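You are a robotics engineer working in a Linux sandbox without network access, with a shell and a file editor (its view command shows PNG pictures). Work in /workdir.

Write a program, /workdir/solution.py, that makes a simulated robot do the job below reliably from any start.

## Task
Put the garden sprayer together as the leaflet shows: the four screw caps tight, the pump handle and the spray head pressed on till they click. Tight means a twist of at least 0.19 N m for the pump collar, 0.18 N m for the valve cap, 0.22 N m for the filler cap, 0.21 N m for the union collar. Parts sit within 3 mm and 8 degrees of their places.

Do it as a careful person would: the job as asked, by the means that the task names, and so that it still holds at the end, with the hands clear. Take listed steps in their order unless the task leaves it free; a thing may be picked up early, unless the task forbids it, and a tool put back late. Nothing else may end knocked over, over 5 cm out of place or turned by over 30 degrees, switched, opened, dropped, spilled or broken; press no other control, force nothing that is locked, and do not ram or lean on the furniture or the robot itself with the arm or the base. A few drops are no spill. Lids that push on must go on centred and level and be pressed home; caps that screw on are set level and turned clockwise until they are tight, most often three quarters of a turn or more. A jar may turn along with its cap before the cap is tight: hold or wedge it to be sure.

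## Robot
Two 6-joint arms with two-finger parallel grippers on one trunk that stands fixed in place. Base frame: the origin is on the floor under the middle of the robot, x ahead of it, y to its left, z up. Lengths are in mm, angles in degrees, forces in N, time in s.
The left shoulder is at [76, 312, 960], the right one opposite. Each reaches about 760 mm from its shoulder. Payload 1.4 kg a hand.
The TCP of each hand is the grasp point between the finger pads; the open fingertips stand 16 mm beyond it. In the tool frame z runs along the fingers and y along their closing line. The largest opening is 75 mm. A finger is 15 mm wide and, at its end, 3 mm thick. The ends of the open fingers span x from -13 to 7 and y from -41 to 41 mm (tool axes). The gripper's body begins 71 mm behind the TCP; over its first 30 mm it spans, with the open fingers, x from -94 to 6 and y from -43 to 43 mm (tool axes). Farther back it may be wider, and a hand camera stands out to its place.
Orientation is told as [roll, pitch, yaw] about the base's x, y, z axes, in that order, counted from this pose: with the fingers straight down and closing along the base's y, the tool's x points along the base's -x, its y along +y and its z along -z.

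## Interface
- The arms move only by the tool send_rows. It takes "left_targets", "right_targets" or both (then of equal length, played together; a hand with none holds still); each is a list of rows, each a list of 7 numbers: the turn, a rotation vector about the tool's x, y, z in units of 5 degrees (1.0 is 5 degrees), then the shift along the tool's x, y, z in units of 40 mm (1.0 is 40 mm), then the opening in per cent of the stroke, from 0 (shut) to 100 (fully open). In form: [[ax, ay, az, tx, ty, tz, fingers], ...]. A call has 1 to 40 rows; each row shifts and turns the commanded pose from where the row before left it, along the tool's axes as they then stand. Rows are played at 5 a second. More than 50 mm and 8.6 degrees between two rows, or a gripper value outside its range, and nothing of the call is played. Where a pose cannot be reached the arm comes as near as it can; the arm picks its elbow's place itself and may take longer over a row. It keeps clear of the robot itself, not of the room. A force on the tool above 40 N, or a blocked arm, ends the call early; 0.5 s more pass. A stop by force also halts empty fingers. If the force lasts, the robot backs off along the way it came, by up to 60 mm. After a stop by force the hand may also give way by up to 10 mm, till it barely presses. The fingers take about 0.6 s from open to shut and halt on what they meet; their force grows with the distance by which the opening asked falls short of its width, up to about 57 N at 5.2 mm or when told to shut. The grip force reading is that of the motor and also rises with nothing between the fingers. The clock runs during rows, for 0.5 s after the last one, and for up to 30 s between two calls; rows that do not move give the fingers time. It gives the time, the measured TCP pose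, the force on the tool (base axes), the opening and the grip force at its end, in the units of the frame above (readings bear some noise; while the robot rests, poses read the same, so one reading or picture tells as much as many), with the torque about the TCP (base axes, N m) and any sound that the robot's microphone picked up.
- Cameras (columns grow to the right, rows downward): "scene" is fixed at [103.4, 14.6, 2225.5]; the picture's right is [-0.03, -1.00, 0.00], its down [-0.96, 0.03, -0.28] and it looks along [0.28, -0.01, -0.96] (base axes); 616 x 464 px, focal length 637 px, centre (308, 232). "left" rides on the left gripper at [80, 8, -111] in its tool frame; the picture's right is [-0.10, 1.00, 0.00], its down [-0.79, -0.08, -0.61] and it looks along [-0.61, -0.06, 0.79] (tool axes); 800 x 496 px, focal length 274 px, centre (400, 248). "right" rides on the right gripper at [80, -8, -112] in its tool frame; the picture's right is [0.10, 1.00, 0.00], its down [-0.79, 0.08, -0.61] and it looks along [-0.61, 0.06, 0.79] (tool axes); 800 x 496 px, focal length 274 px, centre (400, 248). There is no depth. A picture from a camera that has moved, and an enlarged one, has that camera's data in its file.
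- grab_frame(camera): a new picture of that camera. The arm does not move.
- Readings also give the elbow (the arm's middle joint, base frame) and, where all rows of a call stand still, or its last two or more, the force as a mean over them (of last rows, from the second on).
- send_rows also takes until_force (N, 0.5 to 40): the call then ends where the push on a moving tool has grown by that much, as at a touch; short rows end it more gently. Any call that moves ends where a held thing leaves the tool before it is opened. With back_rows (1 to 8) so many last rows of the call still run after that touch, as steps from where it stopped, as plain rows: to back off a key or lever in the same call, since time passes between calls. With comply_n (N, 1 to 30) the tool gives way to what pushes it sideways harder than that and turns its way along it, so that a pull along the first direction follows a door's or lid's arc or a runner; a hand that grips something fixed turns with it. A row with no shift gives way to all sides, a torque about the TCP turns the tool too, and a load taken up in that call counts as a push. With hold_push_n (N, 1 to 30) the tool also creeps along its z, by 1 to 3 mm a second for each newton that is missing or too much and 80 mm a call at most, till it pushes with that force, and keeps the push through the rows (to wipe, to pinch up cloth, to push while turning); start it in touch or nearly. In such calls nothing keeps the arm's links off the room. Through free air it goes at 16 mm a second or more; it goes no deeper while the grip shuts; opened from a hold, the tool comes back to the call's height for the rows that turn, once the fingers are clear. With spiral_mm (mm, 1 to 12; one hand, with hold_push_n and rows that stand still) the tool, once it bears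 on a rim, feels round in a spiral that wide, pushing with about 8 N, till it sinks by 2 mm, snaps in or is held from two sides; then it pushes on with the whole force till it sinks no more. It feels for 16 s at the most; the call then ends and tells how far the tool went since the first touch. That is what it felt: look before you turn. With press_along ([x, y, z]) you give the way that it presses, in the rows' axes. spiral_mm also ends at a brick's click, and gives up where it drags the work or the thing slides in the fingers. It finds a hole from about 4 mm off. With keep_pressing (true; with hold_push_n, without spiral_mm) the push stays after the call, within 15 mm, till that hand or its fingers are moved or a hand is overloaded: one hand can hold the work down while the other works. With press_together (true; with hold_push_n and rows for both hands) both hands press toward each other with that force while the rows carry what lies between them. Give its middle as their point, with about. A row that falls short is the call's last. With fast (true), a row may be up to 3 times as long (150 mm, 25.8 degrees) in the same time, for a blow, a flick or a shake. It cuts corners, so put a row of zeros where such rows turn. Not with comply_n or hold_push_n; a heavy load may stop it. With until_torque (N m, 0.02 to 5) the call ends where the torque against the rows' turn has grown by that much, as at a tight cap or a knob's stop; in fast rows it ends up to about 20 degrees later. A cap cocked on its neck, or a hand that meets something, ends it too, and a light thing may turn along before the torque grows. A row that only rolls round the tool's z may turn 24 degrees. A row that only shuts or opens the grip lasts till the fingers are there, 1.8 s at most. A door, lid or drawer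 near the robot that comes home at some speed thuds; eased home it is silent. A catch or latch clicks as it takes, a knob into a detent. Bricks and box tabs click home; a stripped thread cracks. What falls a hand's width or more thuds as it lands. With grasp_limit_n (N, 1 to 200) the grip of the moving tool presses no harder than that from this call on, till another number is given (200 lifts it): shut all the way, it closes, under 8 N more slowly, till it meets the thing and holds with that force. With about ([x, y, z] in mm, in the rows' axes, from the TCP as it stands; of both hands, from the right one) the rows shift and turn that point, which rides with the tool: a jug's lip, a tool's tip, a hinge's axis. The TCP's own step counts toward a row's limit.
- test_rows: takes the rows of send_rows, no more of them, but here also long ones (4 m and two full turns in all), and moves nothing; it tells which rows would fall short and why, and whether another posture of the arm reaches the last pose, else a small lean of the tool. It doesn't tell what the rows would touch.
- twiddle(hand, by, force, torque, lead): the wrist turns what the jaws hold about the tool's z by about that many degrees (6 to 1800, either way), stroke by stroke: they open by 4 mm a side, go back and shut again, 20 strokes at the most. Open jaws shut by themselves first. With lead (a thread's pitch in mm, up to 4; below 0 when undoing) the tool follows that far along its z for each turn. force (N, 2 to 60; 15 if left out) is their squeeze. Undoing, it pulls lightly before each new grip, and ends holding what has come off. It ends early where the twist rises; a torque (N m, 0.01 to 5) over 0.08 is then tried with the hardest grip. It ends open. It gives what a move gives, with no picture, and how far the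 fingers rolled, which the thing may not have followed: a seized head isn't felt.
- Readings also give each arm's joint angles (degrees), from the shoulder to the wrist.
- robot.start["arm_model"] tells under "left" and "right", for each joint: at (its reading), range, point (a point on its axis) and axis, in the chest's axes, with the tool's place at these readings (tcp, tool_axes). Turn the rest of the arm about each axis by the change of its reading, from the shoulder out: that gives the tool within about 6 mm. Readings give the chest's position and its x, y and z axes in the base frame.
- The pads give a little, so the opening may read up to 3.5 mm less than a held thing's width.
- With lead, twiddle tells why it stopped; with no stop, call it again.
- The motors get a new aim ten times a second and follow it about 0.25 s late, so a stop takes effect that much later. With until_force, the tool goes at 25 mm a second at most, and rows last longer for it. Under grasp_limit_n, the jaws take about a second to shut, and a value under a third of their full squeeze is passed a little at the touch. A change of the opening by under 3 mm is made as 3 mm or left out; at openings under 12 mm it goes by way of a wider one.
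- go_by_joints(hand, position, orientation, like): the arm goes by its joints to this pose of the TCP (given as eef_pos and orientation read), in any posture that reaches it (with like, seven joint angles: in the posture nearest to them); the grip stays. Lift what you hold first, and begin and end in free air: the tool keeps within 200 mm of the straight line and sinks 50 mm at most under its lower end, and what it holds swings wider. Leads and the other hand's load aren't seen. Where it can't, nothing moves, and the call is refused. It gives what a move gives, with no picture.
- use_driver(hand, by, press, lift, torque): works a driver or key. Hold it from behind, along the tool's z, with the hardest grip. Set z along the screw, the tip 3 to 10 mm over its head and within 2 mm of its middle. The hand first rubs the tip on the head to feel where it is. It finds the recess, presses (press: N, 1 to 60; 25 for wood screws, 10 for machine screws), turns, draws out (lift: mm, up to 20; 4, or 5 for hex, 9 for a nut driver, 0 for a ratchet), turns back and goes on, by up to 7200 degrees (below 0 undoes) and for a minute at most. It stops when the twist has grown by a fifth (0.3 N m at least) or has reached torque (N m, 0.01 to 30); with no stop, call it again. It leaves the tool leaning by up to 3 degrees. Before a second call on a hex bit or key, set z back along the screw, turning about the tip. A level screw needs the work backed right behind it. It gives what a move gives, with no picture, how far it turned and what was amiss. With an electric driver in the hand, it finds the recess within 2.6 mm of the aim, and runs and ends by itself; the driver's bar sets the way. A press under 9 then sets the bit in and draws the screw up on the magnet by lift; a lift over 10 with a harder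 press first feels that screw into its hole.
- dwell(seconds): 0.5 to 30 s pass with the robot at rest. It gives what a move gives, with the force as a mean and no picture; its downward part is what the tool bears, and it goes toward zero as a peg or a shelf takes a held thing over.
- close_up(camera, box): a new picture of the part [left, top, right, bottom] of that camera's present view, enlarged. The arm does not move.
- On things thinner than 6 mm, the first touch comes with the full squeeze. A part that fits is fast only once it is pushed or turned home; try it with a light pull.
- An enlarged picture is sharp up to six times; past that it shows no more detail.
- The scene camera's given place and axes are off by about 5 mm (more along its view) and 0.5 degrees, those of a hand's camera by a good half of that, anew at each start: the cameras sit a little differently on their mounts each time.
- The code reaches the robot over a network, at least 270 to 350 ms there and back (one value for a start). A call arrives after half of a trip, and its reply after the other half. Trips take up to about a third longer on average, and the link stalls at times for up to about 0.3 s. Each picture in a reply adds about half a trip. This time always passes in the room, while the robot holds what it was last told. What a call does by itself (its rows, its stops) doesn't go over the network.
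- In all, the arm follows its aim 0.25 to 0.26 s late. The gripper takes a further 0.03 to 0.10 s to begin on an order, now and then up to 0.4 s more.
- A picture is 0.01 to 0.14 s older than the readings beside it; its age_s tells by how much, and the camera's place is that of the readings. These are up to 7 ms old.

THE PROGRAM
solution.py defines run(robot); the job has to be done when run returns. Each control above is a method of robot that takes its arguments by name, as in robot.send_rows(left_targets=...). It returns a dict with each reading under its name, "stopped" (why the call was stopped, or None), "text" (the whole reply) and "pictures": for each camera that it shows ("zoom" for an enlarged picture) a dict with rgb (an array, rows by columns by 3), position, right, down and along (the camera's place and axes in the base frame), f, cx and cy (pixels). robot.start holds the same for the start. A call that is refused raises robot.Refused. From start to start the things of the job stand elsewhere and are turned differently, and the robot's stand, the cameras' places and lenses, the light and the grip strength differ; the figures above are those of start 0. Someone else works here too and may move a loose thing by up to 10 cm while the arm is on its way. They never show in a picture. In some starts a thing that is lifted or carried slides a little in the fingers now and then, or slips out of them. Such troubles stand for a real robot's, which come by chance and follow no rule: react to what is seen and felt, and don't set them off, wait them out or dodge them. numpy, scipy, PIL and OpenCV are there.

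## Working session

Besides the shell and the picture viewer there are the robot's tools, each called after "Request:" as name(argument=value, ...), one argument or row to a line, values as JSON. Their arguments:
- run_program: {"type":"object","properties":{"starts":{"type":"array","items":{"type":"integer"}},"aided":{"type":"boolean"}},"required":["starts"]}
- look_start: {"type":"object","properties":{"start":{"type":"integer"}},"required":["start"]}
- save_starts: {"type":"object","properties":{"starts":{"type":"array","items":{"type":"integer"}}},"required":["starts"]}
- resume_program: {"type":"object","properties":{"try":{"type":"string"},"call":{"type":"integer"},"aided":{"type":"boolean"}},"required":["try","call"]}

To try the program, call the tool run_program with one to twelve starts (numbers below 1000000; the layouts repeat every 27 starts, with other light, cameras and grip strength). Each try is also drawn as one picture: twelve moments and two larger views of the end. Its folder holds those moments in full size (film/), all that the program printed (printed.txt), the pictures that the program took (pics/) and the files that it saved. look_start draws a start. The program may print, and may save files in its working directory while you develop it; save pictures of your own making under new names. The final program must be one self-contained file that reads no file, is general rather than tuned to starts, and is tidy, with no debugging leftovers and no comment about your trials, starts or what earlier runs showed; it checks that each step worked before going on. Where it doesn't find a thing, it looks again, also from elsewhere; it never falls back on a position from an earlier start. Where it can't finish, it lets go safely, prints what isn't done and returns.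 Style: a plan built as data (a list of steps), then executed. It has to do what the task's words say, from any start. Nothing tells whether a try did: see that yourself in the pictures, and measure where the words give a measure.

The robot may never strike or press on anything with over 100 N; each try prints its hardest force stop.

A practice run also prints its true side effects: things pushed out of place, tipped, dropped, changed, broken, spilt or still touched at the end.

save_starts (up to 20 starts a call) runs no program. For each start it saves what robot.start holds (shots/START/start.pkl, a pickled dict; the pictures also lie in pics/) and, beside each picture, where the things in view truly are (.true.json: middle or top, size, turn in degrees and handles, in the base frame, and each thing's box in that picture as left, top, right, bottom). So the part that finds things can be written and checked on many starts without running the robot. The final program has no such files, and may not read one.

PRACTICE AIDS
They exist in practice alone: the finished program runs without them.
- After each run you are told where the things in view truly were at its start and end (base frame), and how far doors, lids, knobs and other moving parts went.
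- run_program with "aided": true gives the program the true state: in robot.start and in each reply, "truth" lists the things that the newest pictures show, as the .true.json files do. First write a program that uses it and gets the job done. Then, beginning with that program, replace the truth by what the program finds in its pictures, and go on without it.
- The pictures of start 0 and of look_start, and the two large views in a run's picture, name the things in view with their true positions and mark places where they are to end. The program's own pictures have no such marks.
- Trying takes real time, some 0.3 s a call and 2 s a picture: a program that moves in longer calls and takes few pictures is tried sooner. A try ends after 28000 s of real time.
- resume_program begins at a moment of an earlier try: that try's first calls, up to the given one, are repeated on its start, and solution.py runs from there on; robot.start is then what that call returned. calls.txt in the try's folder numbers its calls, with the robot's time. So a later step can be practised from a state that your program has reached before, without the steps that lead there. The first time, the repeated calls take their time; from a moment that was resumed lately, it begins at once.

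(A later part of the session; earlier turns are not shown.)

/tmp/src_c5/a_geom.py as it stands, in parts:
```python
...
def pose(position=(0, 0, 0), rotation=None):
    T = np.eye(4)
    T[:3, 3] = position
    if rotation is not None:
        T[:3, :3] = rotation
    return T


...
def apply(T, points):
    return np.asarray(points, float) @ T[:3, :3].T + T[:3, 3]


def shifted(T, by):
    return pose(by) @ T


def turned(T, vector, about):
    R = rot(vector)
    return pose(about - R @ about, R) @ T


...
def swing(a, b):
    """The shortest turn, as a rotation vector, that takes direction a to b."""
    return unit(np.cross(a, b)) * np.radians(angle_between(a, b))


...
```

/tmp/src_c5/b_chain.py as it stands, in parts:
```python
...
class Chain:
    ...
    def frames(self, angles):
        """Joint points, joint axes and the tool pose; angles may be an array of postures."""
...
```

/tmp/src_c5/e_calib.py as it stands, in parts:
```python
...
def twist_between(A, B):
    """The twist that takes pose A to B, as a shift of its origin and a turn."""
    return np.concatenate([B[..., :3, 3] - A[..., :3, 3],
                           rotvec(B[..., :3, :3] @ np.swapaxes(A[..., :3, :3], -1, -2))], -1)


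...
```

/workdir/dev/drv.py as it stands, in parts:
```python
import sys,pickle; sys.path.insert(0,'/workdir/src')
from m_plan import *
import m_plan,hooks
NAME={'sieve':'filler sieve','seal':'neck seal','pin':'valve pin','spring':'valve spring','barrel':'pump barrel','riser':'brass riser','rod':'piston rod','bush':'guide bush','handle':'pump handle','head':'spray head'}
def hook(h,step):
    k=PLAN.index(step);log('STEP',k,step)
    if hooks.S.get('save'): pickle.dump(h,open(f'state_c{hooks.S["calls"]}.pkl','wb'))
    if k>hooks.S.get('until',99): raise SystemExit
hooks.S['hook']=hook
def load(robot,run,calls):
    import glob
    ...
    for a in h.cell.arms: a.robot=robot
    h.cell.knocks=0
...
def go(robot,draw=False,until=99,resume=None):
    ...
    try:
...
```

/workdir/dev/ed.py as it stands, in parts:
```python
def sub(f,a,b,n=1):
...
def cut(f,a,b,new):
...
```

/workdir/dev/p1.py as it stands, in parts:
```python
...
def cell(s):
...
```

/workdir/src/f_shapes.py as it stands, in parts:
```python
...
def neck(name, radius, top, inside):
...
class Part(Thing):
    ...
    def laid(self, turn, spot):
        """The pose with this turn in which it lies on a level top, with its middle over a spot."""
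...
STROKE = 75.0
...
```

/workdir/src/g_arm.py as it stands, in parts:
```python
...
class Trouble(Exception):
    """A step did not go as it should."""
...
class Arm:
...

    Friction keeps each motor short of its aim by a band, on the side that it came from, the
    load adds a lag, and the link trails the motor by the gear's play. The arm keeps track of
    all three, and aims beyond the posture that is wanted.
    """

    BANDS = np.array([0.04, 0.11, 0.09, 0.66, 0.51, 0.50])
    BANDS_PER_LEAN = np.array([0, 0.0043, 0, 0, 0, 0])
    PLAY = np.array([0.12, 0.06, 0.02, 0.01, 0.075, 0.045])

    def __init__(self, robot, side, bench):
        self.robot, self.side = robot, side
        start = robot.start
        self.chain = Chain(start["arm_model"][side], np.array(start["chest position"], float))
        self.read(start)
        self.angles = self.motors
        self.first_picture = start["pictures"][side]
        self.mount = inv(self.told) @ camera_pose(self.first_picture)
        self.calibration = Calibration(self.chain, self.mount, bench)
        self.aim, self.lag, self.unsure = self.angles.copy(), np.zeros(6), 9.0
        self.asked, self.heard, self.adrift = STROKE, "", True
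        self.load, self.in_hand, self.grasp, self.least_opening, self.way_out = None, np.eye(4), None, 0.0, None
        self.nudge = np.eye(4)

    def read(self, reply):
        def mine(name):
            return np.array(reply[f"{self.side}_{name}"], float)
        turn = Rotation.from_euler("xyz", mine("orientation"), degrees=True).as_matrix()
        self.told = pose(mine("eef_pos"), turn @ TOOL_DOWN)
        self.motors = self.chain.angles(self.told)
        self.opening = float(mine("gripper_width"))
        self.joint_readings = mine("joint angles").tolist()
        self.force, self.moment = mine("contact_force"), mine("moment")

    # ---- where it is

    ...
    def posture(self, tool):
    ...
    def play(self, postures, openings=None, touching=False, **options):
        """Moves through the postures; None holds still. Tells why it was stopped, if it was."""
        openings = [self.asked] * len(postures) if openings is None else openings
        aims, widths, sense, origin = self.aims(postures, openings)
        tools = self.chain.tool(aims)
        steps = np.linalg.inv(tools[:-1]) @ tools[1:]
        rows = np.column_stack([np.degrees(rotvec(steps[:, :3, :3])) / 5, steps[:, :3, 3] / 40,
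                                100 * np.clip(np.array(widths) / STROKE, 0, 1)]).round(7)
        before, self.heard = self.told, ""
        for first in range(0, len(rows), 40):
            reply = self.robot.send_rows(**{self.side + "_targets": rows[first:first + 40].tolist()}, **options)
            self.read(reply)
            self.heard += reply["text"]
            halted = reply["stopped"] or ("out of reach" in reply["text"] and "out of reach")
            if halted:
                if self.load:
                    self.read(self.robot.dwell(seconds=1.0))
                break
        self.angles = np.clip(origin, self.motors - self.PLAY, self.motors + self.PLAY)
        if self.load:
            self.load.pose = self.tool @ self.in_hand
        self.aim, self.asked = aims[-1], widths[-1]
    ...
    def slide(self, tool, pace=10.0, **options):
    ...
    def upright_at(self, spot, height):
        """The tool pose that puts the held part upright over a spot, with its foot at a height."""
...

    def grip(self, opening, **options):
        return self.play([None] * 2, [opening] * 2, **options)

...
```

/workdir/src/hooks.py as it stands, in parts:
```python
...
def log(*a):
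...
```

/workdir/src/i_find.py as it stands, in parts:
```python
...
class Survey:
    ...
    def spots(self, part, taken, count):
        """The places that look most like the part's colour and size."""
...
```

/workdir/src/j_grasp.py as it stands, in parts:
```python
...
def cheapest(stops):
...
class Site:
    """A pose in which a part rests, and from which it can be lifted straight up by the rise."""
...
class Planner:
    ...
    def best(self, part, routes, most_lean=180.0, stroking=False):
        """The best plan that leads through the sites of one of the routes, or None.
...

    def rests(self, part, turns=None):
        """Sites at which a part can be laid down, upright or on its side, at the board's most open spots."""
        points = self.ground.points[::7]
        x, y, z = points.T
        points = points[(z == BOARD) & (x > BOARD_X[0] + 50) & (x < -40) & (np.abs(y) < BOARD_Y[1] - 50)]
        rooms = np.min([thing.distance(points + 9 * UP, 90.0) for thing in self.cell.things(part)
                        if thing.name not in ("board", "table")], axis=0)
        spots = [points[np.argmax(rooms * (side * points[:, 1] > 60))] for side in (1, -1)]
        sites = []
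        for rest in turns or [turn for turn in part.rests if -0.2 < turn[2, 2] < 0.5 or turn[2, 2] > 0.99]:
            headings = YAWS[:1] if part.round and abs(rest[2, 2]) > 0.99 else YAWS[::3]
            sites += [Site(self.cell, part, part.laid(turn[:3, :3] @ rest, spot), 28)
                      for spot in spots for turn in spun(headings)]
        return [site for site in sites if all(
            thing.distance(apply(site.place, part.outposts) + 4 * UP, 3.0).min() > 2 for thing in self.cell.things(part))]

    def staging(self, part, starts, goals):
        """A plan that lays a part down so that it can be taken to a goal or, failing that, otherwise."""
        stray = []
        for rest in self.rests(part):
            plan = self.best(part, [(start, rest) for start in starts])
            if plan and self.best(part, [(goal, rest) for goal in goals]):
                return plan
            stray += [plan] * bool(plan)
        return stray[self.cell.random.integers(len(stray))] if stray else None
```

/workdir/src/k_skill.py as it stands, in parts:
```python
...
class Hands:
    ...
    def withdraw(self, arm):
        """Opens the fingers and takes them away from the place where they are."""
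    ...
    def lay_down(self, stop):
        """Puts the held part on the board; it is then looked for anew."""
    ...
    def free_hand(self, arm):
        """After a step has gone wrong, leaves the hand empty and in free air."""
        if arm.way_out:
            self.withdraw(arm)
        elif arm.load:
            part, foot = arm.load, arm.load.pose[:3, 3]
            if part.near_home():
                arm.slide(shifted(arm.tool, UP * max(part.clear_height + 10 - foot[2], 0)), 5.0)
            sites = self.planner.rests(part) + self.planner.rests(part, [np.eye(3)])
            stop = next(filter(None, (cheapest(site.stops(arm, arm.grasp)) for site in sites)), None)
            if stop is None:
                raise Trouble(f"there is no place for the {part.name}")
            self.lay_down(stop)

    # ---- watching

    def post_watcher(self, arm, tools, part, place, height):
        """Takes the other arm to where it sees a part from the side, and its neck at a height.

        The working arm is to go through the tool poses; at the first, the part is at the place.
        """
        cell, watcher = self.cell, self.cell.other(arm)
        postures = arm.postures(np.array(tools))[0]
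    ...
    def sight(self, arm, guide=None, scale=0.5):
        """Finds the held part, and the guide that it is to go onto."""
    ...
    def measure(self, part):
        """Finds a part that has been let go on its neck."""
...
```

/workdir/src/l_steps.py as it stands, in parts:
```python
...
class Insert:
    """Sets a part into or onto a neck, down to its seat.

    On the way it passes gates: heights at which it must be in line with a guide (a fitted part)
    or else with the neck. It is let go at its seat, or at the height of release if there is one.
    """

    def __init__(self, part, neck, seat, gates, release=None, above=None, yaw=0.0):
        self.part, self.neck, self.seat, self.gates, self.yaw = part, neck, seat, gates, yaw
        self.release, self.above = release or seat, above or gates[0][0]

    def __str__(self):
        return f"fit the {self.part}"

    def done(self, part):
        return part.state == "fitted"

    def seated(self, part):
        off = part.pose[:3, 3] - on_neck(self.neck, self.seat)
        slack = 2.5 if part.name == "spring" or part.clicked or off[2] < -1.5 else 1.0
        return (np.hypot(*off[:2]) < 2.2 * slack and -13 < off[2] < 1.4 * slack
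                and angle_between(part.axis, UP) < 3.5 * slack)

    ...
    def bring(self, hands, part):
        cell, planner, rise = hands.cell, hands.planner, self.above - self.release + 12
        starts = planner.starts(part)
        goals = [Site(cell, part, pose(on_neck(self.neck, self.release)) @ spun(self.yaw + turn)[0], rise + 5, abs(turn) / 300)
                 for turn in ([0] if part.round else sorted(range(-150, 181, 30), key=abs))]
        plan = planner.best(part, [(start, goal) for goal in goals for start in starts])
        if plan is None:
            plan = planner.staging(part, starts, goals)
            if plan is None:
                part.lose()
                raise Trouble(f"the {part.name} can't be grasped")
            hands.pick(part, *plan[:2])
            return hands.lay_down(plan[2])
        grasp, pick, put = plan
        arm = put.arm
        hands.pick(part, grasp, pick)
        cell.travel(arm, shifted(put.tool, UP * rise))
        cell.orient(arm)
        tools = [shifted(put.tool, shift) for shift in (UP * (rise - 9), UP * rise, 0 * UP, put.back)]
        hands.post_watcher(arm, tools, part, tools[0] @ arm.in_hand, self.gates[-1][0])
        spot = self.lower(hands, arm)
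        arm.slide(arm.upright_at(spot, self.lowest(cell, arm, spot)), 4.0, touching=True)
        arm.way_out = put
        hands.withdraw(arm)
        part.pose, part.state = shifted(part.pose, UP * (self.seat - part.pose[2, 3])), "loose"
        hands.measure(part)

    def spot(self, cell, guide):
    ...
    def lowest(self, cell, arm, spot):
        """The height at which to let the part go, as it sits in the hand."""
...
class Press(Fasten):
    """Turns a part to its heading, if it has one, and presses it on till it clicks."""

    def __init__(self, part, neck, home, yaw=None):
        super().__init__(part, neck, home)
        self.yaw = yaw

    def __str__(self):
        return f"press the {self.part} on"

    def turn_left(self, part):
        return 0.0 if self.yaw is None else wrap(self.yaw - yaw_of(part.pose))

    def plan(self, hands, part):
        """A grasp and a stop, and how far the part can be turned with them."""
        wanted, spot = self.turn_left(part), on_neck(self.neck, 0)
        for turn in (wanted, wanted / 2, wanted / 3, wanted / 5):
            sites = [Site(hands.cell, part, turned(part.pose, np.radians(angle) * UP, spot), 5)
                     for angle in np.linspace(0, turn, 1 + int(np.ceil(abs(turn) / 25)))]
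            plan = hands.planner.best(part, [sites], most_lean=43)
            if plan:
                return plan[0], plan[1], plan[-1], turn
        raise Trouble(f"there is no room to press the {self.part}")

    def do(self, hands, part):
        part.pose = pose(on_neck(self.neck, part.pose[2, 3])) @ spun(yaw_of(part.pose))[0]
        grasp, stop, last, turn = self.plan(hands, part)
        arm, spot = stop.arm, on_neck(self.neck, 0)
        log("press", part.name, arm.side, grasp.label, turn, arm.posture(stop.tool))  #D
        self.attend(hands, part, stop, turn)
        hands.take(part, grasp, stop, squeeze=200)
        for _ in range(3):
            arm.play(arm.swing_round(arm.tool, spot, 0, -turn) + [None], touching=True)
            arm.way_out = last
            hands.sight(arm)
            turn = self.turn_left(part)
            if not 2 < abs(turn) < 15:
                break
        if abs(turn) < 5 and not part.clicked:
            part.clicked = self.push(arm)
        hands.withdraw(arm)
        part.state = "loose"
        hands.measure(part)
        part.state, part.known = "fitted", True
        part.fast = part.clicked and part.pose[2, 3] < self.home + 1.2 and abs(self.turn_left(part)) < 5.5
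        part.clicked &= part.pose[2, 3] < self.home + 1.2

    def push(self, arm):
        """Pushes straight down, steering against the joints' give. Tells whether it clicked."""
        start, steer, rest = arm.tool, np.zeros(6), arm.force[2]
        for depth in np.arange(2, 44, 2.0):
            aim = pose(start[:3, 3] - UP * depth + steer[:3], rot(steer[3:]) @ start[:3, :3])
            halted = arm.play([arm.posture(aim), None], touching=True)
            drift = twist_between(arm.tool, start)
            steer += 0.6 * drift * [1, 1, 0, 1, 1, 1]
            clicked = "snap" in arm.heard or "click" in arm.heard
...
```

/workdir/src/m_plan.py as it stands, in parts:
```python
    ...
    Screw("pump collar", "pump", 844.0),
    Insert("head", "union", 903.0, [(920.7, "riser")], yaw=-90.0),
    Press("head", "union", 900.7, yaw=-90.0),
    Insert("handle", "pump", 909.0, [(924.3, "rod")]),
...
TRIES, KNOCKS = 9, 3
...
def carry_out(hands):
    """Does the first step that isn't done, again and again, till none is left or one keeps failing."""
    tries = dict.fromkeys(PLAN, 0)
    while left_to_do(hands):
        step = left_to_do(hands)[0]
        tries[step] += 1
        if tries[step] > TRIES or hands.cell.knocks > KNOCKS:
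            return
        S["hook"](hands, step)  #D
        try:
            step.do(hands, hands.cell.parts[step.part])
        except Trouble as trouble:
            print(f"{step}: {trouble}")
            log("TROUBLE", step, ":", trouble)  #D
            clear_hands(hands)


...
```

```bash
cd /workdir/dev; python - <<'E'
from ed import *
sub('src/g_arm.py','''    PLAY = np.array([0.12, 0.06, 0.02, 0.01, 0.075, 0.045])
''','''    PLAY = np.array([0.12, 0.06, 0.02, 0.01, 0.075, 0.045])
    # Degrees for each N m by which the motors yield, and by which the links bend beyond them.
    GIVE = np.array([0.11, 0.105, 0.145, 4.65, 4.65, 4.65])
    FLEX = np.array([0.04, 0.045, 0.07, 0.24, 0.24, 0.1])
''')
sub('src/g_arm.py','''        self.asked, self.heard, self.adrift = STROKE, "", True
        self.load, self.in_hand, self.grasp, self.least_opening, self.way_out = None, np.eye(4), None, 0.0, None
''','''        self.asked, self.adrift = STROKE, True
        self.load, self.in_hand, self.grasp, self.least_opening, self.way_out = None, np.eye(4), None, 0.0, None
''')
sub('src/g_arm.py','''        self.force, self.moment = mine("contact_force"), mine("moment")
''','''        self.force, self.moment = mine("contact_force"), mine("moment")
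        self.sound = str(reply.get("heard", ""))
''')
sub('src/g_arm.py','''        before, self.heard = self.told, ""
''','''        before = self.told
''')
sub('src/g_arm.py','''            self.heard += reply["text"]
''','''            if self.load and ("snap" in self.sound or "click" in self.sound):
                self.load.clicked = True
''')
sub('src/g_arm.py','''    def grip(self, opening, **options):''','''    def levers(self, point):
        """The joints' torques for each unit of force at a point of the hand, and of torque."""
        points, axes, told = self.chain.frames(self.motors)
        return np.hstack([np.cross(axes, apply(told @ inv(self.tool), point) - points) / 1000, axes])

    def press(self, most, lowest):
        """Pushes the held part down ever harder, till it clicks or is at the lowest height, and eases off."""
        start, steer, part = self.tool, np.zeros(6), self.load
        for force in np.arange(2, most + 1):
            if self.bear(start, steer, force, 0.3) or part.clicked or part.pose[2, 3] < lowest:
                break
        for force in min(force, self.force[2]) * np.array([0.65, 0.35, 0.1, 0, 0]):
            self.bear(start, steer, max(force, 0), 0.0)

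    def bear(self, start, steer, force, sink):
        """Loads the joints for a force straight down, and steers against lean and sideways push."""
        tool = pose([*start[:2, 3] + steer[:2], self.tool[2, 3] - sink], rot(steer[3:]) @ start[:3, :3])
        torques = force * self.levers(self.load.pose[:3, 3])[:, 2]
        halted = self.play([self.posture(tool) - (self.GIVE + self.FLEX) * torques, None], touching=True)
        self.angles = self.motors + self.FLEX * (self.levers(self.tool[:3, 3]) @ [*self.force, *self.moment])
        self.load.pose = self.tool @ self.in_hand
        steer[:2] += 0.15 * (self.force[:2] - np.clip(self.force[:2], -1.5, 1.5))
        steer[3:] += 0.4 * twist_between(self.tool, start)[3:]
        log("  bear", force, self.load.pose[:3, 3], np.degrees(swing(self.load.axis, UP))[:2], self.force, self.aim - self.motors, self.load.clicked)  #D
        return halted

    def grip(self, opening, **options):''')

# steps
sub('src/l_steps.py','''    or else with the neck. It is let go at its seat, or at the height of release if there is one.
    """

    def __init__(self, part, neck, seat, gates, release=None, above=None, yaw=0.0):
        self.part, self.neck, self.seat, self.gates, self.yaw = part, neck, seat, gates, yaw
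        self.release, self.above = release or seat, above or gates[0][0]
''','''    or else with the neck. It is let go at its seat, or at the height of release if there is one.
    A tight part is pushed to its seat with a force.
    """

    def __init__(self, part, neck, seat, gates, release=None, above=None, yaw=0.0, force=0):
        self.part, self.neck, self.seat, self.gates, self.yaw = part, neck, seat, gates, yaw
        self.release, self.above, self.force = release or seat, above or gates[0][0], force
''')
sub('src/l_steps.py','slack = 2.5 if part.name == "spring" or part.clicked or off[2] < -1.5 else 1.0','slack = 2.5 if part.name == "spring" or self.force or off[2] < -1.5 else 1.0')
sub('src/l_steps.py','''        arm.slide(arm.upright_at(spot, self.lowest(cell, arm, spot)), 4.0, touching=True)
        arm.way_out = put
''','''        if self.force:
            self.push_on(hands, arm)
        else:
            arm.slide(arm.upright_at(spot, self.lowest(cell, arm, spot)), 4.0, touching=True)
        arm.way_out = put
''')
sub('src/l_steps.py','''        part.pose, part.state = shifted(part.pose, UP * (self.seat - part.pose[2, 3])), "loose"
        hands.measure(part)
''','''        part.state = "loose"
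        if not self.force:
            part.pose = shifted(part.pose, UP * (self.seat - part.pose[2, 3]))
        hands.measure(part)

    def push_on(self, hands, arm):
        arm.grip(0, grasp_limit_n=200)
        for force in self.force + np.array([0, 2, 4]):
            arm.press(force, self.seat + 1)
            hands.sight(arm)
            if arm.load.pose[2, 3] < self.seat + 3:
                return
        raise Trouble(f"the {self.part} doesn't slide on")
''')
cut('src/l_steps.py','''        if abs(turn) < 5 and not part.clicked:''',None,'''        if abs(turn) < 4 and not part.clicked:
            arm.press(self.MOST_FORCE, self.home - 9)
        hands.withdraw(arm)
        part.state = "loose"
        hands.measure(part)
        part.state, part.known = "fitted", True
        part.clicked &= part.pose[2, 3] < self.home + 1.6
        part.fast = part.clicked and abs(self.turn_left(part)) < 5.5
''')
sub('src/l_steps.py','''presses it on till it clicks."""

''','''presses it on till it clicks."""

    MOST_FORCE = 30

''')
sub('src/l_steps.py','''        for turn in (wanted, wanted / 2, wanted / 3, wanted / 5):
            sites = [Site(hands.cell, part, turned(part.pose, np.radians(angle) * UP, spot), 5)
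                     for angle in np.linspace(0, turn, 1 + int(np.ceil(abs(turn) / 25)))]
            plan = hands.planner.best(part, [sites], most_lean=43)
''','''        low = shifted(part.pose, UP * (self.home - part.pose[2, 3]))
        for lean, turn in ((lean, wanted / share) for lean in (51, 71) for share in (1, 2, 3, 5)):
            sites = [Site(hands.cell, part, turned(low, np.radians(angle) * UP, spot), 12)
                     for angle in np.linspace(0, turn, 1 + int(np.ceil(abs(turn) / 25)))]
            plan = hands.planner.best(part, [sites], most_lean=lean)
''')
sub('src/l_steps.py','''                return plan[0], plan[1], plan[-1], turn
''','''                first = plan[1]._replace(tool=part.pose @ inv(low) @ plan[1].tool)
                return plan[0], first, plan[-1], turn
''')
sub('src/m_plan.py','''    Insert("head", "union", 903.0, [(920.7, "riser")], yaw=-90.0),
    Press("head", "union", 900.7, yaw=-90.0),''','''    Insert("head", "union", 910.0, [(920.7, "riser")], yaw=-90.0, force=12),
    Press("head", "union", 902.8, yaw=-90.0),''')

# put-down
cut('src/k_skill.py','''            sites = self.planner.rests(part) + self.planner.rests(part, [np.eye(3)])''','''    # ---- watching''','''            self.lay_down(self.planner.put_down(arm))

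''')
sub('src/j_grasp.py','''    def rests(self, part, turns=None):
        """Sites at which a part can be laid down, upright or on its side, at the board's most open spots."""''','''    def rests(self, part, turns=None, lift=0.0):
        """Sites at which a part can be laid down, upright or on its side, at the board's most open spots."""''')
sub('src/j_grasp.py','''part.laid(turn[:3, :3] @ rest, spot), 28)''','''part.laid(turn[:3, :3] @ rest, spot + UP * lift), 28)''')
sub('src/j_grasp.py','''    def staging(self''','''    def put_down(self, arm):
        """A stop at which an arm can let go of what it holds, on the board or as near above it as may be."""
        part, grasp = arm.load, arm.grasp
        held = int(np.argmin([gap(tool, inv(arm.in_hand))[1] for tool in grasp.tools]))
        for lift in (0, 12, 30, 60):
            for site in self.rests(part, None, lift) + self.rests(part, part.rests + [part.pose[:3, :3]], lift):
                stops = site.stops(arm, grasp)
                stop = cheapest(stops) if part.round else stops[held]
                if stop:
                    return stop
        raise Trouble(f"there is no place for the {part.name}")

    def staging(self''')
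sub('src/m_plan.py','''        if tries[step] > TRIES or hands.cell.knocks > KNOCKS:''','''        if tries[step] > TRIES or hands.cell.knocks > KNOCKS or any(arm.load for arm in hands.cell.arms):''')
E
cd ..; grep -n "heard" src/*.py; cat > solution.py <<'E'
import sys; sys.path.insert(0,'/workdir/dev')
from drv import go
def run(robot): go(robot,draw=True,resume=('025',874))
E
```

```text
src/g_arm.py:56:        self.sound = str(reply.get("heard", ""))
```

Request:
resume_program(
  try="025_start2",
  call=874,
)

```text
start 2: the program ran to its end; ended at 5462 s after 1604 calls; force stops 0; side effects: gs tank tipped; gs tank on the floor; gs seal on the floor; gs barrel on the floor; gs rod on the floor; gs bush on the floor; picture: runs/030_start2/film.png
truly, at the start (base frame, mm): neck seal middle [390.0, 118.0, 768.0], turned -114.0 degrees; pump barrel middle [722.0, 182.0, 808.0], turned -117.0 degrees; piston rod middle [660.0, 62.0, 832.0], turned -90.0 degrees; guide bush middle [519.0, 36.0, 770.0], turned 161.0 degrees; valve pin middle [448.0, 127.0, 786.0], turned -22.0 degrees; valve spring middle [408.0, 25.0, 772.0], turned 131.0 degrees; filler sieve middle [409.0, -188.0, 783.0], turned 19.0 degrees; dip tube middle [660.0, -323.0, 811.0], turned -90.0 degrees; brass riser middle [480.0, -118.0, 793.0], turned -87.0 degrees; pump collar middle [575.0, 132.0, 783.0], turned -90.0 degrees; pump handle middle [477.0, 184.0, 777.0], turned 94.0 degrees; valve cap middle [464.0, 35.0, 775.0], turned 100.0 degrees; filler cap middle [467.0, -249.0, 774.0], turned 2.0 degrees; union collar middle [497.0, -348.0, 778.0], turned 42.0 degrees; spray head middle [396.0, -311.0, 773.0], turned 68.0 degrees; sprayer tank middle [600.0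, -133.0, 809.0], turned -90.0 degrees
truly, at the end (base frame, mm): pump collar middle [434.0, -301.0, 50.0], turned -173.0 degrees; pump handle middle [440.0, -240.0, 24.0], turned -37.0 degrees; valve cap middle [511.0, -295.0, 91.0], turned 5.0 degrees; filler cap middle [508.0, -330.0, 28.0], turned 17.0 degrees; union collar middle [358.0, -299.0, 52.0], turned 19.0 degrees; spray head middle [338.0, -241.0, 21.0], turned 176.0 degrees; red tea towel middle [721.0, 474.0, 782.0], its own corners [[674.0, 604.0, 751.0], [704.0, 445.0, 751.0], [769.0, 421.0, 757.0], [738.0, 540.0, 815.0]], 14% lying open; green tube middle [481.0, -734.0, 754.0]; garden sprayer board middle [645.0, -133.0, 773.0], turned -90.0 degrees; green plug middle [587.0, -704.0, 756.0], turned -90.0 degrees
press the handle on: the handle isn't seen on its neck
fit the handle: the handle isn't found
fit the handle: the handle isn't found
fit the handle: the handle isn't found
fit the handle: the handle isn't found
fit the handle: the handle isn't found
fit the handle: the handle isn't found
fit the handle: the handle isn't found
fit the handle: the handle isn't found
['fit the handle', 'press the handle on']
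```

```bash
cd /workdir; grep -v "pic \|orient\|approach\|travel" runs/030_start2/log.txt | cut -c1-210 | head -150
```

```text
[   1   0 c874] STEP 17 fit the head
[  11  11 c874] head right (1.0, 13, 70, 7.0, 8, 29.0) 0.66 28 [-18.99  49.59  76.86  71.65  25.59  -3.09]
[  22  12 c879]   look head (0.9568345323741008, 139) [-1.47  0.19  0.2 ] 0.79 nudge (2.3274429650705333, 0.37362227530267467)
[  24  12 c882]   look head (0.925, 120) [ 0.03  0.03 -0.1 ] 0.43 nudge (2.414410432317751, 0.4202284916975606)
[  25  12 c883]   at grasp [ 0.16 -0.05  0.36  0.12 -0.22 -0.03]
[  28  12 c884]   gripped 25.2 of 26
[  57  14 c891]   sight (0.7819548872180451, 133) (0.9210526315789473, 76) off [ -4.46  -0.18 933.84] guide [-0.14  1.07] lean [ 0.62 -0.84] F [-0.7  0.1  0.2] hand [ 6.58 -0.29  8.92]
[  68  15 c895]   sight (0.7925925925925926, 135) (0.9444444444444444, 72) off [  0.07   1.44 923.76] guide [-0.2   1.07] lean [-0.16  0.06] F [ 0.2 -0.2  1.2] hand [ 6.53 -0.26  9.  ]
[  76  16 c898]   sight (0.8409090909090909, 132) None off [  1.67   1.39 919.22] guide None lean [0.26 0.64] F [-4.5  0.   4.3] hand [ 6.48 -0.25  9.01]
[  76  16 c898]  blocked at 920.7
[  92  17 c901]   sight (0.9323308270676691, 133) None off [  0.02   0.94 917.15] guide None lean [-0.15  0.23] F [-0.4  0.   2.3] hand [ 6.5  -0.11  9.09]
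[  98  17 c903]   bear 2 [ -0.34 -75.48 916.93] [-0.09  0.5 ] [-0.1 -0.9  3.4] [-0.15  0.62 -0.26  2.76 -0.    0.04] False
[ 100  17 c904]   bear 3 [  0.04 -75.88 916.82] [-0.16  0.52] [-0.7  0.2  4.9] [-0.18  0.64 -0.46  3.98  0.58  0.1 ] False
[ 102  17 c905]   bear 4 [ -0.43 -75.29 915.89] [-0.16  0.33] [-0.5 -0.1  3.7] [-0.1   0.71 -0.43  5.13  0.6   0.04] False
[ 104  17 c906]   bear 5 [ -0.28 -75.73 916.54] [-0.32  0.57] [0.7 0.7 5.3] [-0.1   0.94 -0.35  6.36  0.37  0.05] False
[ 106  17 c907]   bear 6 [ -0.46 -74.25 916.11] [-0.1   0.26] [ 0.3 -0.7  5.7] [-0.03  0.85 -0.35  7.24  0.02 -0.57] False
[ 108  17 c908]   bear 7 [ -0.23 -74.99 915.74] [-0.15  0.22] [2.3 0.1 6.5] [-0.22  0.91 -0.06  8.14  0.54  0.02] False
[ 110  17 c909]   bear 8 [ -1.74 -75.28 910.67] [ 0.09 -0.74] [0.6 0.3 7.2] [-0.03  0.73  0.13  8.37  0.49 -0.55] False
[ 111  17 c910]   bear 4.68 [ -0.05 -75.56 910.29] [0.03 0.03] [-3.1 -1.   8.8] [-0.12  0.69  0.32  4.5   0.14  0.  ] False
[ 114  17 c911]   bear 2.52 [ -0.28 -76.7  909.41] [-0.03  0.07] [-3.4 -0.3  6.1] [-0.15  0.56  0.18  2.38  0.71  0.03] False
[ 116  17 c912]   bear 0.72 [ -0.09 -75.84 909.47] [-0.09  0.35] [-4.9 -0.1  5.6] [-0.11  0.42  0.11  0.02  0.79  0.07] False
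[ 117  17 c913]   bear 0.0 [ -0.47 -76.94 909.74] [-0.19  0.46] [-1.3  0.5  0.5] [-0.1  -0.05 -0.03 -0.96  0.62  0.08] False
[ 119  17 c914]   bear 0.0 [ -1.09 -74.48 908.99] [-0.03  0.13] [-2.6 -0.3 -0.1] [-0.09 -0.12 -0.11  0.15  0.69 -0.51] False
[ 122  18 c916]   sight (0.896774193548387, 155) None off [ -0.34   0.8  908.61] guide None lean [-0.14  0.1 ] F [-2.6 -0.3 -0.1] hand [ 6.56 -0.04  8.97]
[ 129  19 c920]   measure head (0.9315068493150684, 219) [ -0.08   1.06 908.82] 0.24 59.76
[ 129  19 c920] STEP 18 press the head on
[ 148  38 c920] press head right (1.0, 13, 50, 7.0, 8, 38.5) -74.88 [  0.63  35.62  66.82  37.    36.19 -33.82]
[ 165  40 c927]   look head (0.9347826086956522, 92) [ 0.51  0.85 -1.33] 0.26 nudge (1.6794630416695535, 0.4211665150544141)
[ 168  40 c930]   look head (0.9743589743589743, 78) [ 0.38 -0.25 -0.22] 0.24 nudge (1.129247541915215, 0.5237988359797137)
[ 169  40 c931]   at grasp [ 0.29 -0.43 -0.12  0.04  0.08 -0.11]
[ 171  40 c932]   gripped 24.9 of 26
[ 182  41 c935]   sight (0.8571428571428571, 119) None off [  0.89   1.06 909.21] guide None lean [-0.22  0.11] F [-2.9 -0.3  0.7] hand [ 5.72  0.2  11.97]
[ 189  43 c939]   measure head (0.9142857142857143, 175) [ -0.31   1.14 909.58] 0.21 -14.9
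[ 189  43 c939] STEP 18 press the head on
[ 197  50 c939] press head right (1.0, 13, 50, 7.0, 11, 38.0) -75.1 [  3.1   30.15  76.64  25.55  24.65 -19.24]
[ 209  52 c946]   look head (0.9236641221374046, 131) [ 1.2   1.43 -0.57] 0.31 nudge (1.3828428625922822, 0.27386932563039224)
[ 211  53 c949]   look head (0.9587628865979382, 97) [-0.07 -0.55  0.16] 0.39 nudge (1.0809745504021788, 0.4600761732665938)
[ 211  53 c949]   at grasp [ 0.95 -0.26 -0.21  0.16 -0.06  0.44]
[ 213  53 c950]   gripped 24.9 of 26
[ 225  53 c953]   sight (0.8641975308641975, 81) None off [  0.41   1.15 909.73] guide None lean [-1.63 -1.2 ] F [-3.8 -2.2  0.7] hand [ 6.22  0.42 13.9 ]
[ 233  54 c956]   sight (0.8695652173913043, 69) None off [  0.41   1.03 909.75] guide None lean [-1.66 -0.77] F [-4.1 -1.5 -1.3] hand [ 6.19  0.43 13.97]
[ 237  54 c957]   bear 2 [  1.65 -75.92 910.15] [-1.49 -0.14] [0.1 0.5 4.9] [-0.01  0.67 -0.26  2.01  1.88 -0.33] False
[ 239  54 c958]   bear 3 [  1.04 -76.01 909.24] [-1.52 -0.53] [-0.5  0.4  3.2] [-0.16  0.86 -0.72  2.8   2.2  -0.77] False
[ 242  54 c959]   bear 4 [  0.98 -75.1  909.57] [-1.61 -1.22] [-0.8 -0.2  5.2] [ 0.01  0.54  0.45  2.1   2.16 -0.01] False
[ 244  54 c960]   bear 5 [  1.99 -73.43 910.55] [-1.67 -0.28] [2.  1.6 9. ] [-0.02  0.92 -0.27  3.56  2.73  0.59] False
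[ 247  54 c961]   bear 6 [ -0.18 -75.28 907.73] [-1.9  -1.18] [-2.  -1.7  4.5] [-0.18  0.77 -0.04  3.43  2.86 -0.17] False
[ 249  54 c962]   bear 7 [  0.66 -73.33 908.26] [-1.13 -0.57] [-1.5 -1.   9.1] [-0.26  0.79  0.36  3.85  3.91 -0.9 ] False
[ 250  54 c963]   bear 8 [  1.36 -75.3  908.86] [-1.33 -0.57] [-0.2  0.7 10.4] [-0.32  0.88  0.31  4.42  4.36 -0.2 ] False
[ 252  54 c964]   bear 9 [  0.97 -75.52 909.12] [-1.78 -0.77] [-0.5  1.5 11.7] [-0.18  1.06  0.17  4.85  4.35 -0.27] False
[ 254  54 c965]   bear 10 [  1.05 -74.5  909.23] [-1.86 -0.85] [ 2.5  0.5 11.5] [-0.09  1.03  0.42  5.01  4.49 -0.28] False
[ 256  54 c966]   bear 11 [  0.11 -75.24 907.87] [-1.76 -1.26] [-0.4 -0.2 10.7] [-0.19  1.02  0.62  5.23  4.72 -0.27] False
[ 258  54 c967]   bear 12 [  1.28 -74.61 909.14] [-1.86 -0.79] [ 1.8  0.7 15.3] [-0.06  1.01  1.01  5.2   5.01 -0.29] False
[ 260  54 c968]   bear 13 [  1.06 -72.65 909.53] [-1.88 -0.78] [ 2.7  1.6 15.4] [-0.2   1.11  0.82  5.87  5.3  -0.88] False
[ 262  54 c969]   bear 14 [  0.88 -73.73 909.02] [-1.74 -1.06] [ 2.9 -0.1 14.6] [-0.27  1.07  1.08  6.07  5.57 -0.33] False
[ 264  54 c970]   bear 15 [  0.8  -74.55 908.6 ] [-1.8  -1.12] [ 1.5  0.1 15.4] [-0.14  1.18  1.16  6.32  5.74 -0.17] False
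[ 266  54 c971]   bear 16 [  0.01 -73.14 907.77] [-1.6  -1.22] [-1.6 -0.9 16.7] [-0.02  1.1   1.46  6.55  6.13 -0.29] False
[ 267  54 c972]   bear 17 [  0.52 -74.39 907.5 ] [-1.57 -1.  ] [-1.  -1.3 17.3] [-0.24  1.1   1.71  6.78  6.58 -0.37] False
[ 269  54 c973]   TEXT heard: snap
[ 269  54 c973]   bear 18 [  0.78 -74.9  904.04] [-1.87 -1.08] [ 2.3 -0.3 16.6] [-0.05  1.09  1.34  7.63  6.62 -0.76] True
[ 271  54 c974]   bear 10.79 [ -0.3  -73.65 902.67] [-1.8  -1.34] [-1.5 -1.5 10.9] [0.12 0.56 1.76 3.58 3.85 0.19] True
[ 273  54 c975]   bear 5.81 [  1.55 -72.49 905.1 ] [-1.95  0.  ] [2.7 1.2 7.7] [ 0.05  0.24  0.61  2.55  2.29 -0.15] True
[ 276  54 c976]   bear 1.66 [ -0.55 -75.99 901.98] [-1.45 -1.12] [-3.5 -1.9  0.1] [-0.08  0.37  0.16  0.81  0.3   0.2 ] True
[ 278  54 c977]   bear 0.0 [  0.92 -73.12 904.46] [-1.18  0.05] [2.4 2.3 0.5] [-0.14 -0.06  0.12 -1.07 -0.02 -0.66] True
[ 279  54 c978]   bear 0.0 [ -1.06 -76.21 901.99] [-1.31 -1.16] [-3.2 -2.  -1. ] [-0.23  0.19  0.22 -0.21  0.94 -0.02] True
[ 285  55 c982]   measure head (0.9725274725274725, 182) [  0.29   1.07 902.9 ] 1.96 -89.6
[ 285  55 c982] STEP 19 fit the handle
[ 287  57 c982] handle right (1.0, 21.95, 60, 26.1, 8, 7.0) 0.65 28 [ 52.77  57.44  69.32  -7.74 -13.78  10.73]
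[ 295  58 c986]   look handle (0.8235294117647058, 153) [ 0.42 -0.08  0.75] 0.39 nudge (2.0541464974128534, 0.5835169238715775)
[ 296  58 c988]   look handle (0.70625, 160) [ 0.09 -0.38 -0.21] 0.09 nudge (2.1610242132373387, 0.5701314243181451)
[ 298  58 c990]   at grasp [-0.1  -0.29  0.8  -0.02 -0.04 -0.11]
[ 299  58 c991]   gripped 42.3 of 43.9
[ 314  61 c998]   sight (0.8161764705882353, 136) (0.9285714285714286, 70) off [ -2.87   0.59 936.36] guide [1.55 0.5 ] lean [0.25 0.39] F [ 4.1  2.  -1.3] hand [23.    0.11 21.78]
[ 321  62 c1004]   sight (0.8344370860927153, 151) (0.9344262295081968, 61) off [  1.91  -0.05 926.92] guide [1.49 0.84] lean [ 0.21 -0.18] F [-0.1  0.3  0.8] hand [22.93  0.11 21.82]
[ 329  63 c1010]   sight (0.8243243243243243, 148) (0.9344262295081968, 61) off [  2.39   1.26 926.74] guide [1.52 1.  ] lean [0.02 0.45] F [0.1 0.7 1.3] hand [22.8   0.06 21.84]
[ 336  64 c1016]   sight (0.7870967741935484, 155) (0.9482758620689655, 58) off [  0.74   1.3  926.15] guide [1.48 0.68] lean [ 0.02 -0.38] F [-1.4 -0.7  0.8] hand [23.02  0.12 21.75]
[ 344  66 c1022]   sight (0.8223684210526315, 152) (0.9310344827586207, 58) off [  1.43  -0.17 926.1 ] guide [1.49 0.91] lean [0.24 0.12] F [-0.1  0.6  0.9] hand [22.99  0.1  21.73]
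[ 349  66 c1025]   sight (0.8376623376623377, 154) None off [  1.97   1.55 918.53] guide None lean [0.23 0.04] F [0.1 0.3 0.4] hand [22.87  0.06 21.83]
[ 359  68 c1030]   measure handle (0.8586387434554974, 191) [  2.02   0.65 909.99] 0.13 -169.02
[ 359  68 c1030] STEP 20 press the handle on
[ 359  68 c1030] press handle right (1.0, 21.95, 50, 28.1, 8, 7.0) 0.0 [16.01 29.69 73.97 24.05  4.24 -0.56]
[ 368  69 c1037]   look handle (0.9139072847682119, 151) [2.28 1.33 0.28] 0.36 nudge (0.7314142024230701, 0.11926275674505214)
[ 371  70 c1040]   look handle (0.8536585365853658, 164) [0.18 0.15 0.1 ] 0.08 nudge (0.5317645921010846, 0.11247818371719416)
[ 371  70 c1040]   at grasp [-1.29 -0.42 -0.12  0.12  0.06  0.04]
[ 372  70 c1041]   gripped 42.0 of 43.9
[ 377  71 c1044]   sight (0.7897727272727273, 176) None off [  2.37   1.21 909.83] guide None lean [0.08 0.07] F [2.3 1.2 0.4] hand [21.48  0.07 26.77]
[ 381  71 c1045]   bear 2 [  4.58   2.03 911.71] [-0.17  0.79] [1.5 1.2 6.6] [-0.13  0.83 -0.72  3.23  0.08  0.1 ] False
[ 383  71 c1046]   bear 3 [  0.57   0.13 908.68] [ 0.37 -0.52] [-2.8 -0.9  2.3] [ 0.02  0.91 -0.89  3.62 -0.46  0.05] False
[ 385  71 c1047]   bear 4 [  3.5    1.58 911.18] [-0.01  0.49] [0.4 0.5 7.9] [-0.19  1.   -0.3   4.26  0.17 -0.03] False
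[ 387  71 c1048]   bear 5 [  1.39  -0.54 909.48] [ 0.27 -0.43] [-1.8 -0.2  4.7] [-0.21  0.95 -0.41  4.81  0.16 -0.55] False
[ 389  71 c1049]   bear 6 [  4.17   1.43 911.66] [-0.03  0.66] [ 1.1 -0.2  9.7] [-0.02  1.06 -0.22  6.04  0.03 -0.5 ] False
[ 391  71 c1050]   bear 7 [  1.7   -1.17 909.62] [ 0.42 -0.64] [-2.  -0.7  6.5] [-0.04  0.86  0.23  6.01 -0.39 -0.04] False
[ 393  71 c1051]   bear 8 [  2.14   2.26 910.25] [ 0.15 -0.04] [-0.2  0.5  9.5] [-0.11  0.94  0.55  6.52  0.47 -0.38] False
[ 395  71 c1052]   bear 9 [  3.41  -1.32 910.85] [0.04 0.21] [ 0.3 -0.1 11.4] [-0.15  1.13  0.22  7.77 -0.44  0.36] False
[ 397  71 c1053]   bear 10 [  0.77   1.55 909.65] [ 0.1 -0.3] [0.  0.3 9.8] [-0.11  1.19  0.32  8.29  0.54 -0.68] False
[ 399  71 c1054]   bear 11 [  3.03  -1.59 910.85] [0.11 0.25] [ 1.3  1.8 12.6] [-0.1   1.34  0.38  9.02 -0.51 -0.66] False
[ 401  71 c1055]   bear 12 [  0.62   0.64 909.47] [ 0.27 -0.23] [ 0.5  0.8 10.6] [-0.1   1.38  0.38  9.78  0.16 -0.66] False
[ 403  71 c1056]   bear 13 [  1.97  -2.54 909.07] [ 0.3  -0.07] [-2.  -0.5 13.1] [-0.11  1.4   0.67 10.34 -0.5  -0.56] False
[ 405  71 c1057]   bear 14 [  2.67   0.54 910.88] [0.05 0.5 ] [-0.2  0.5 16.7] [-0.06  1.54  0.56 11.44  0.12 -0.63] False
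[ 407  71 c1058]   bear 15 [  1.87  -2.17 910.72] [ 0.3  -0.03] [ 0.2  0.1 16.5] [-0.2   1.56  0.58 12.   -0.38 -0.61] False
[ 410  71 c1059]   bear 16 [  0.73   1.39 910.85] [ 0.07 -0.06] [ 1.   2.  17.1] [-0.12  1.62  0.7  12.45  0.44 -0.52] False
[ 412  71 c1060]   TEXT heard: snap
[ 412  71 c1060]   bear 17 [  0.24  -1.27 908.85] [ 0.3  -0.24] [ 0.6 -0.4 14.3] [-0.31  1.74  0.6  13.32 -0.66 -0.08] True
[ 415  71 c1061]   bear 9.3 [  1.05  -0.79 908.05] [ 0.08 -0.23] [-2.8 -0.6 11.2] [-0.07  1.02  0.63  7.06  0.68  0.04] True
[ 417  71 c1062]   bear 5.0 [  1.42   1.12 908.53] [-0.06  0.11] [-3.  -1.3  8. ] [-0.1   0.77  0.45  3.96  0.24  0.56] True
[ 419  71 c1063]   bear 1.43 [  2.59  -1.36 909.96] [-0.38  0.5 ] [1.6 0.1 2.8] [ 0.01  0.24 -0.29  1.74  0.56  0.1 ] True
[ 421  71 c1064]   bear 0.0 [  1.11   0.49 907.64] [ 0.09 -0.31] [-3.2 -0.6  0.1] [ 0.04  0.28 -0.1   0.28 -0.23  0.04] True
[ 424  71 c1065]   bear 0.0 [  2.66   1.47 909.73] [-0.29  0.4 ] [1.7 0.3 2.3] [ 0.09 -0.11  0.19 -1.08  0.55  0.07] True
[ 429  72 c1069]   measure handle (0.8341708542713567, 199) [  1.8    0.18 908.59] 0.12 -168.62
[ 429  72 c1069] STEP 20 press the handle on
[ 429  73 c1069] press handle right (1.0, 21.95, 50, 28.1, 8, 7.0) 0.0 [15.86 29.77 73.92 24.09  4.78 -0.89]
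[ 439  74 c1076]   look handle (0.9006622516556292, 151) [ 1.77  0.18 -0.03] 0.31 nudge (1.6921602606975186, 0.11947972583334271)
[ 441  75 c1078]   look handle (0.8641975308641975, 162) [ 0.44  0.96 -0.2 ] 0.13 nudge (0.8570076533393883, 0.02921718878031191)
[ 441  75 c1078]   at grasp [ 0.79 -0.4   0.26  0.03  0.09 -0.38]
[ 444  75 c1079]   gripped 42.0 of 43.9
[ 449  76 c1082]   sight (0.7932960893854749, 179) None off [  2.     0.46 909.86] guide None lean [-0.01 -0.11] F [-2.7 -0.2 -0.9] hand [22.27  0.18 25.42]
[ 453  76 c1083]   bear 2 [  2.34  -0.41 909.8 ] [ 0.05 -0.13] [ 0.1 -0.2  4.9] [-0.1   0.39  0.09  2.19  0.36 -0.15] False
[ 454  76 c1084]   bear 3 [  1.13   0.86 908.4 ] [ 0.15 -0.38] [-1.6 -1.9  2.8] [-0.17  0.44  0.26  2.94  0.38 -0.23] False
[ 457  76 c1085]   bear 4 [  4.15  -0.16 911.67] [-0.1   0.38] [ 1.  -0.1  9.7] [-0.22  0.51  0.53  3.54  0.68 -0.6 ] False
[ 459  76 c1086]   bear 5 [  0.95   1.09 908.84] [ 0.27 -0.4 ] [-1.  -0.8  3.5] [-0.27  0.54  0.12  4.84  0.02  0.22] False
[ 461  76 c1087]   bear 6 [  3.37  -0.53 911.12] [-0.05  0.33] [1.1 0.8 9.6] [-0.22  0.8   0.29  5.41  0.72 -0.52] False
[ 462  76 c1088]   bear 7 [  2.72   1.55 910.92] [ 0.03 -0.04] [1.9 0.  8.4] [-0.2   0.61  0.39  6.28 -0.32  0.38] False
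[ 464  76 c1089]   bear 8 [  3.23  -1.32 910.87] [-0.06 -0.01] [2.1 0.6 9.3] [-0.19  0.82  0.21  7.2   0.24 -0.21] False
[ 466  76 c1090]   bear 9 [  1.44  -0.32 909.31] [ 0.13 -0.48] [-0.2  0.1  8.9] [-0.05  0.84  0.4   7.63 -0.31 -0.79] False
[ 468  76 c1091]   bear 10 [  2.34  -0.83 910.4 ] [ 0.02 -0.06] [ 0.7  0.1 12.9] [-0.33  1.03  0.49  8.2   0.36 -0.85] False
[ 469  76 c1092]   bear 11 [  1.32  -1.63 907.87] [ 0.27 -0.82] [-1.2  1.   9. ] [-0.19  0.7   1.15  8.45 -0.03 -0.55] False
[ 471  76 c1093]   bear 12 [  2.44   1.28 910.78] [ 0.04 -0.07] [ 0.4 -0.5 15.6] [-0.27  0.9   1.56  8.64 -0.22  0.15] False
[ 473  76 c1094]   bear 13 [  1.34  -1.6  908.49] [ 0.09 -0.58] [-1.   0.3 10.7] [-0.21  0.87  1.25  9.9   0.61 -0.72] False
[ 474  76 c1095]   bear 14 [  1.29   0.24 910.04] [0.08 0.05] [ 0.3 -1.1 15.1] [-0.19  1.27  1.18 10.52 -0.46 -0.16] False
[ 476  76 c1096]   bear 15 [  1.26  -2.38 909.56] [ 0.05 -0.01] [-0.2  0.4 14.5] [-0.2   1.42  0.73 11.89 -0.48 -0.15] False
[ 477  76 c1097]   bear 16 [  0.66   0.02 909.67] [ 0.07 -0.01] [-0.8 -0.2 15.8] [-0.2   1.49  0.87 12.59 -0.37 -0.21] False
[ 479  76 c1098]   bear 17 [ -0.05  -2.04 908.17] [ 0.09 -0.14] [ 1.1  1.  16. ] [-0.32  1.68  0.43 13.51 -0.39 -0.15] False
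[ 481  76 c1099]   bear 18 [  0.22  -2.46 908.46] [0.03 0.04] [ 0.3  1.  19.2] [-0.27  1.87  0.46 14.12 -0.41 -0.11] False
[ 483  76 c1100]   bear 19 [ -0.27  -2.17 907.81] [ 0.03 -0.11] [ 0.9  0.2 18.1] [-0.19  1.94  0.45 14.98 -0.46 -0.19] False
[ 485  76 c1101]   bear 20 [ -0.28  -3.28 907.43] [ 0.1 -0.2] [-1.4 -0.2 19.7] [-0.24  2.    0.66 15.53 -0.45 -0.75] False
[ 487  76 c1102]   bear 21 [  0.74  -0.82 909.11] [ 0.02 -0.06] [ 2.4  0.6 21.8] [-0.16  1.85  1.28 15.63 -0.41 -0.22] False
[ 489  76 c1103]   bear 22 [  0.05  -3.07 907.65] [ 0.02 -0.2 ] [ 1.   1.7 19.8] [-0.22  2.03  0.7  16.98 -0.51 -0.82] False
[ 491  76 c1104]   bear 23 [ -0.42  -0.58 907.06] [ 0.17 -0.2 ] [ 2.5 -0.6 22.2] [-0.3   2.01  1.04 17.33 -0.43 -0.85] False
[ 493  76 c1105]   bear 24 [ -0.07  -3.09 905.23] [ 0.16 -0.3 ] [ 3.3  1.2 21.3] [-0.32  2.05  1.01 17.97 -0.44 -0.79] False
[ 495  76 c1106]   bear 25 [ -0.23  -3.33 903.56] [ 0.19 -0.5 ] [ 1.6  1.5 24.1] [-0.31  2.    1.39 18.14 -0.42 -0.79] False
[ 497  76 c1107]   bear 26 [  0.21  -2.65 905.02] [0.04 0.04] [ 2.1  1.4 28.5] [-0.37  2.32  1.3  18.73 -0.45 -0.79] False
[ 499  76 c1108]   bear 27 [ -0.38  -2.84 903.84] [ 0.09 -0.35] [ 0.6  0.9 27.1] [-0.37  2.2   1.41 19.63 -0.5  -0.2 ] False
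[ 501  76 c1109]   bear 28 [  0.44  -3.19 904.63] [-0.04 -0.03] [ 1.3  2.1 29.6] [-0.26  2.36  1.5  20.21 -0.63 -0.79] False
[ 503  76 c1110]   bear 29 [ -0.17  -2.03 904.19] [ 0.01 -0.04] [ 2.4  1.  28.2] [-0.11  2.46  1.33 21.31 -0.72 -0.77] False
[ 505  76 c1111]   bear 30 [  0.57  -3.47 904.66] [-0.07  0.  ] [ 1.2  0.4 31.5] [-0.26  2.54  1.4  22.03 -0.81 -0.24] False
[ 507  76 c1112]   bear 19.5 [ -0.94  -1.25 903.98] [-0.11 -0.29] [-0.1 -0.3 21.8] [-0.15  1.86  0.7  14.21  0.15 -0.17] False
[ 510  76 c1113]   bear 10.5 [  2.64  -2.29 909.  ] [-0.5   0.62] [-2.3 -1.1 16.3] [-0.22  1.56  0.43  8.11  0.32  0.32] False
[ 512  76 c1114]   bear 3.0 [  2.34   0.63 908.32] [-0.39 -0.39] [-3.4 -1.4  3.4] [-0.08  0.28  0.54  2.43  0.96 -0.16] False
[ 514  76 c1115]   bear 0.0 [  3.63   0.05 910.06] [-0.52  0.31] [ 2.2 -0.6  0.5] [-0.13 -0.21  0.16 -0.77  0.32 -0.15] False
[ 516  76 c1116]   bear 0.0 [  1.1    1.33 907.88] [-0.03 -0.2 ] [-3.5 -0.9  0.1] [-0.24  0.36 -0.52  1.    0.18 -0.19] False
[ 521  77 c1120]   measure handle (0.8382352941176471, 204) [  0.43   0.31 908.63] 0.06 -168.78
```

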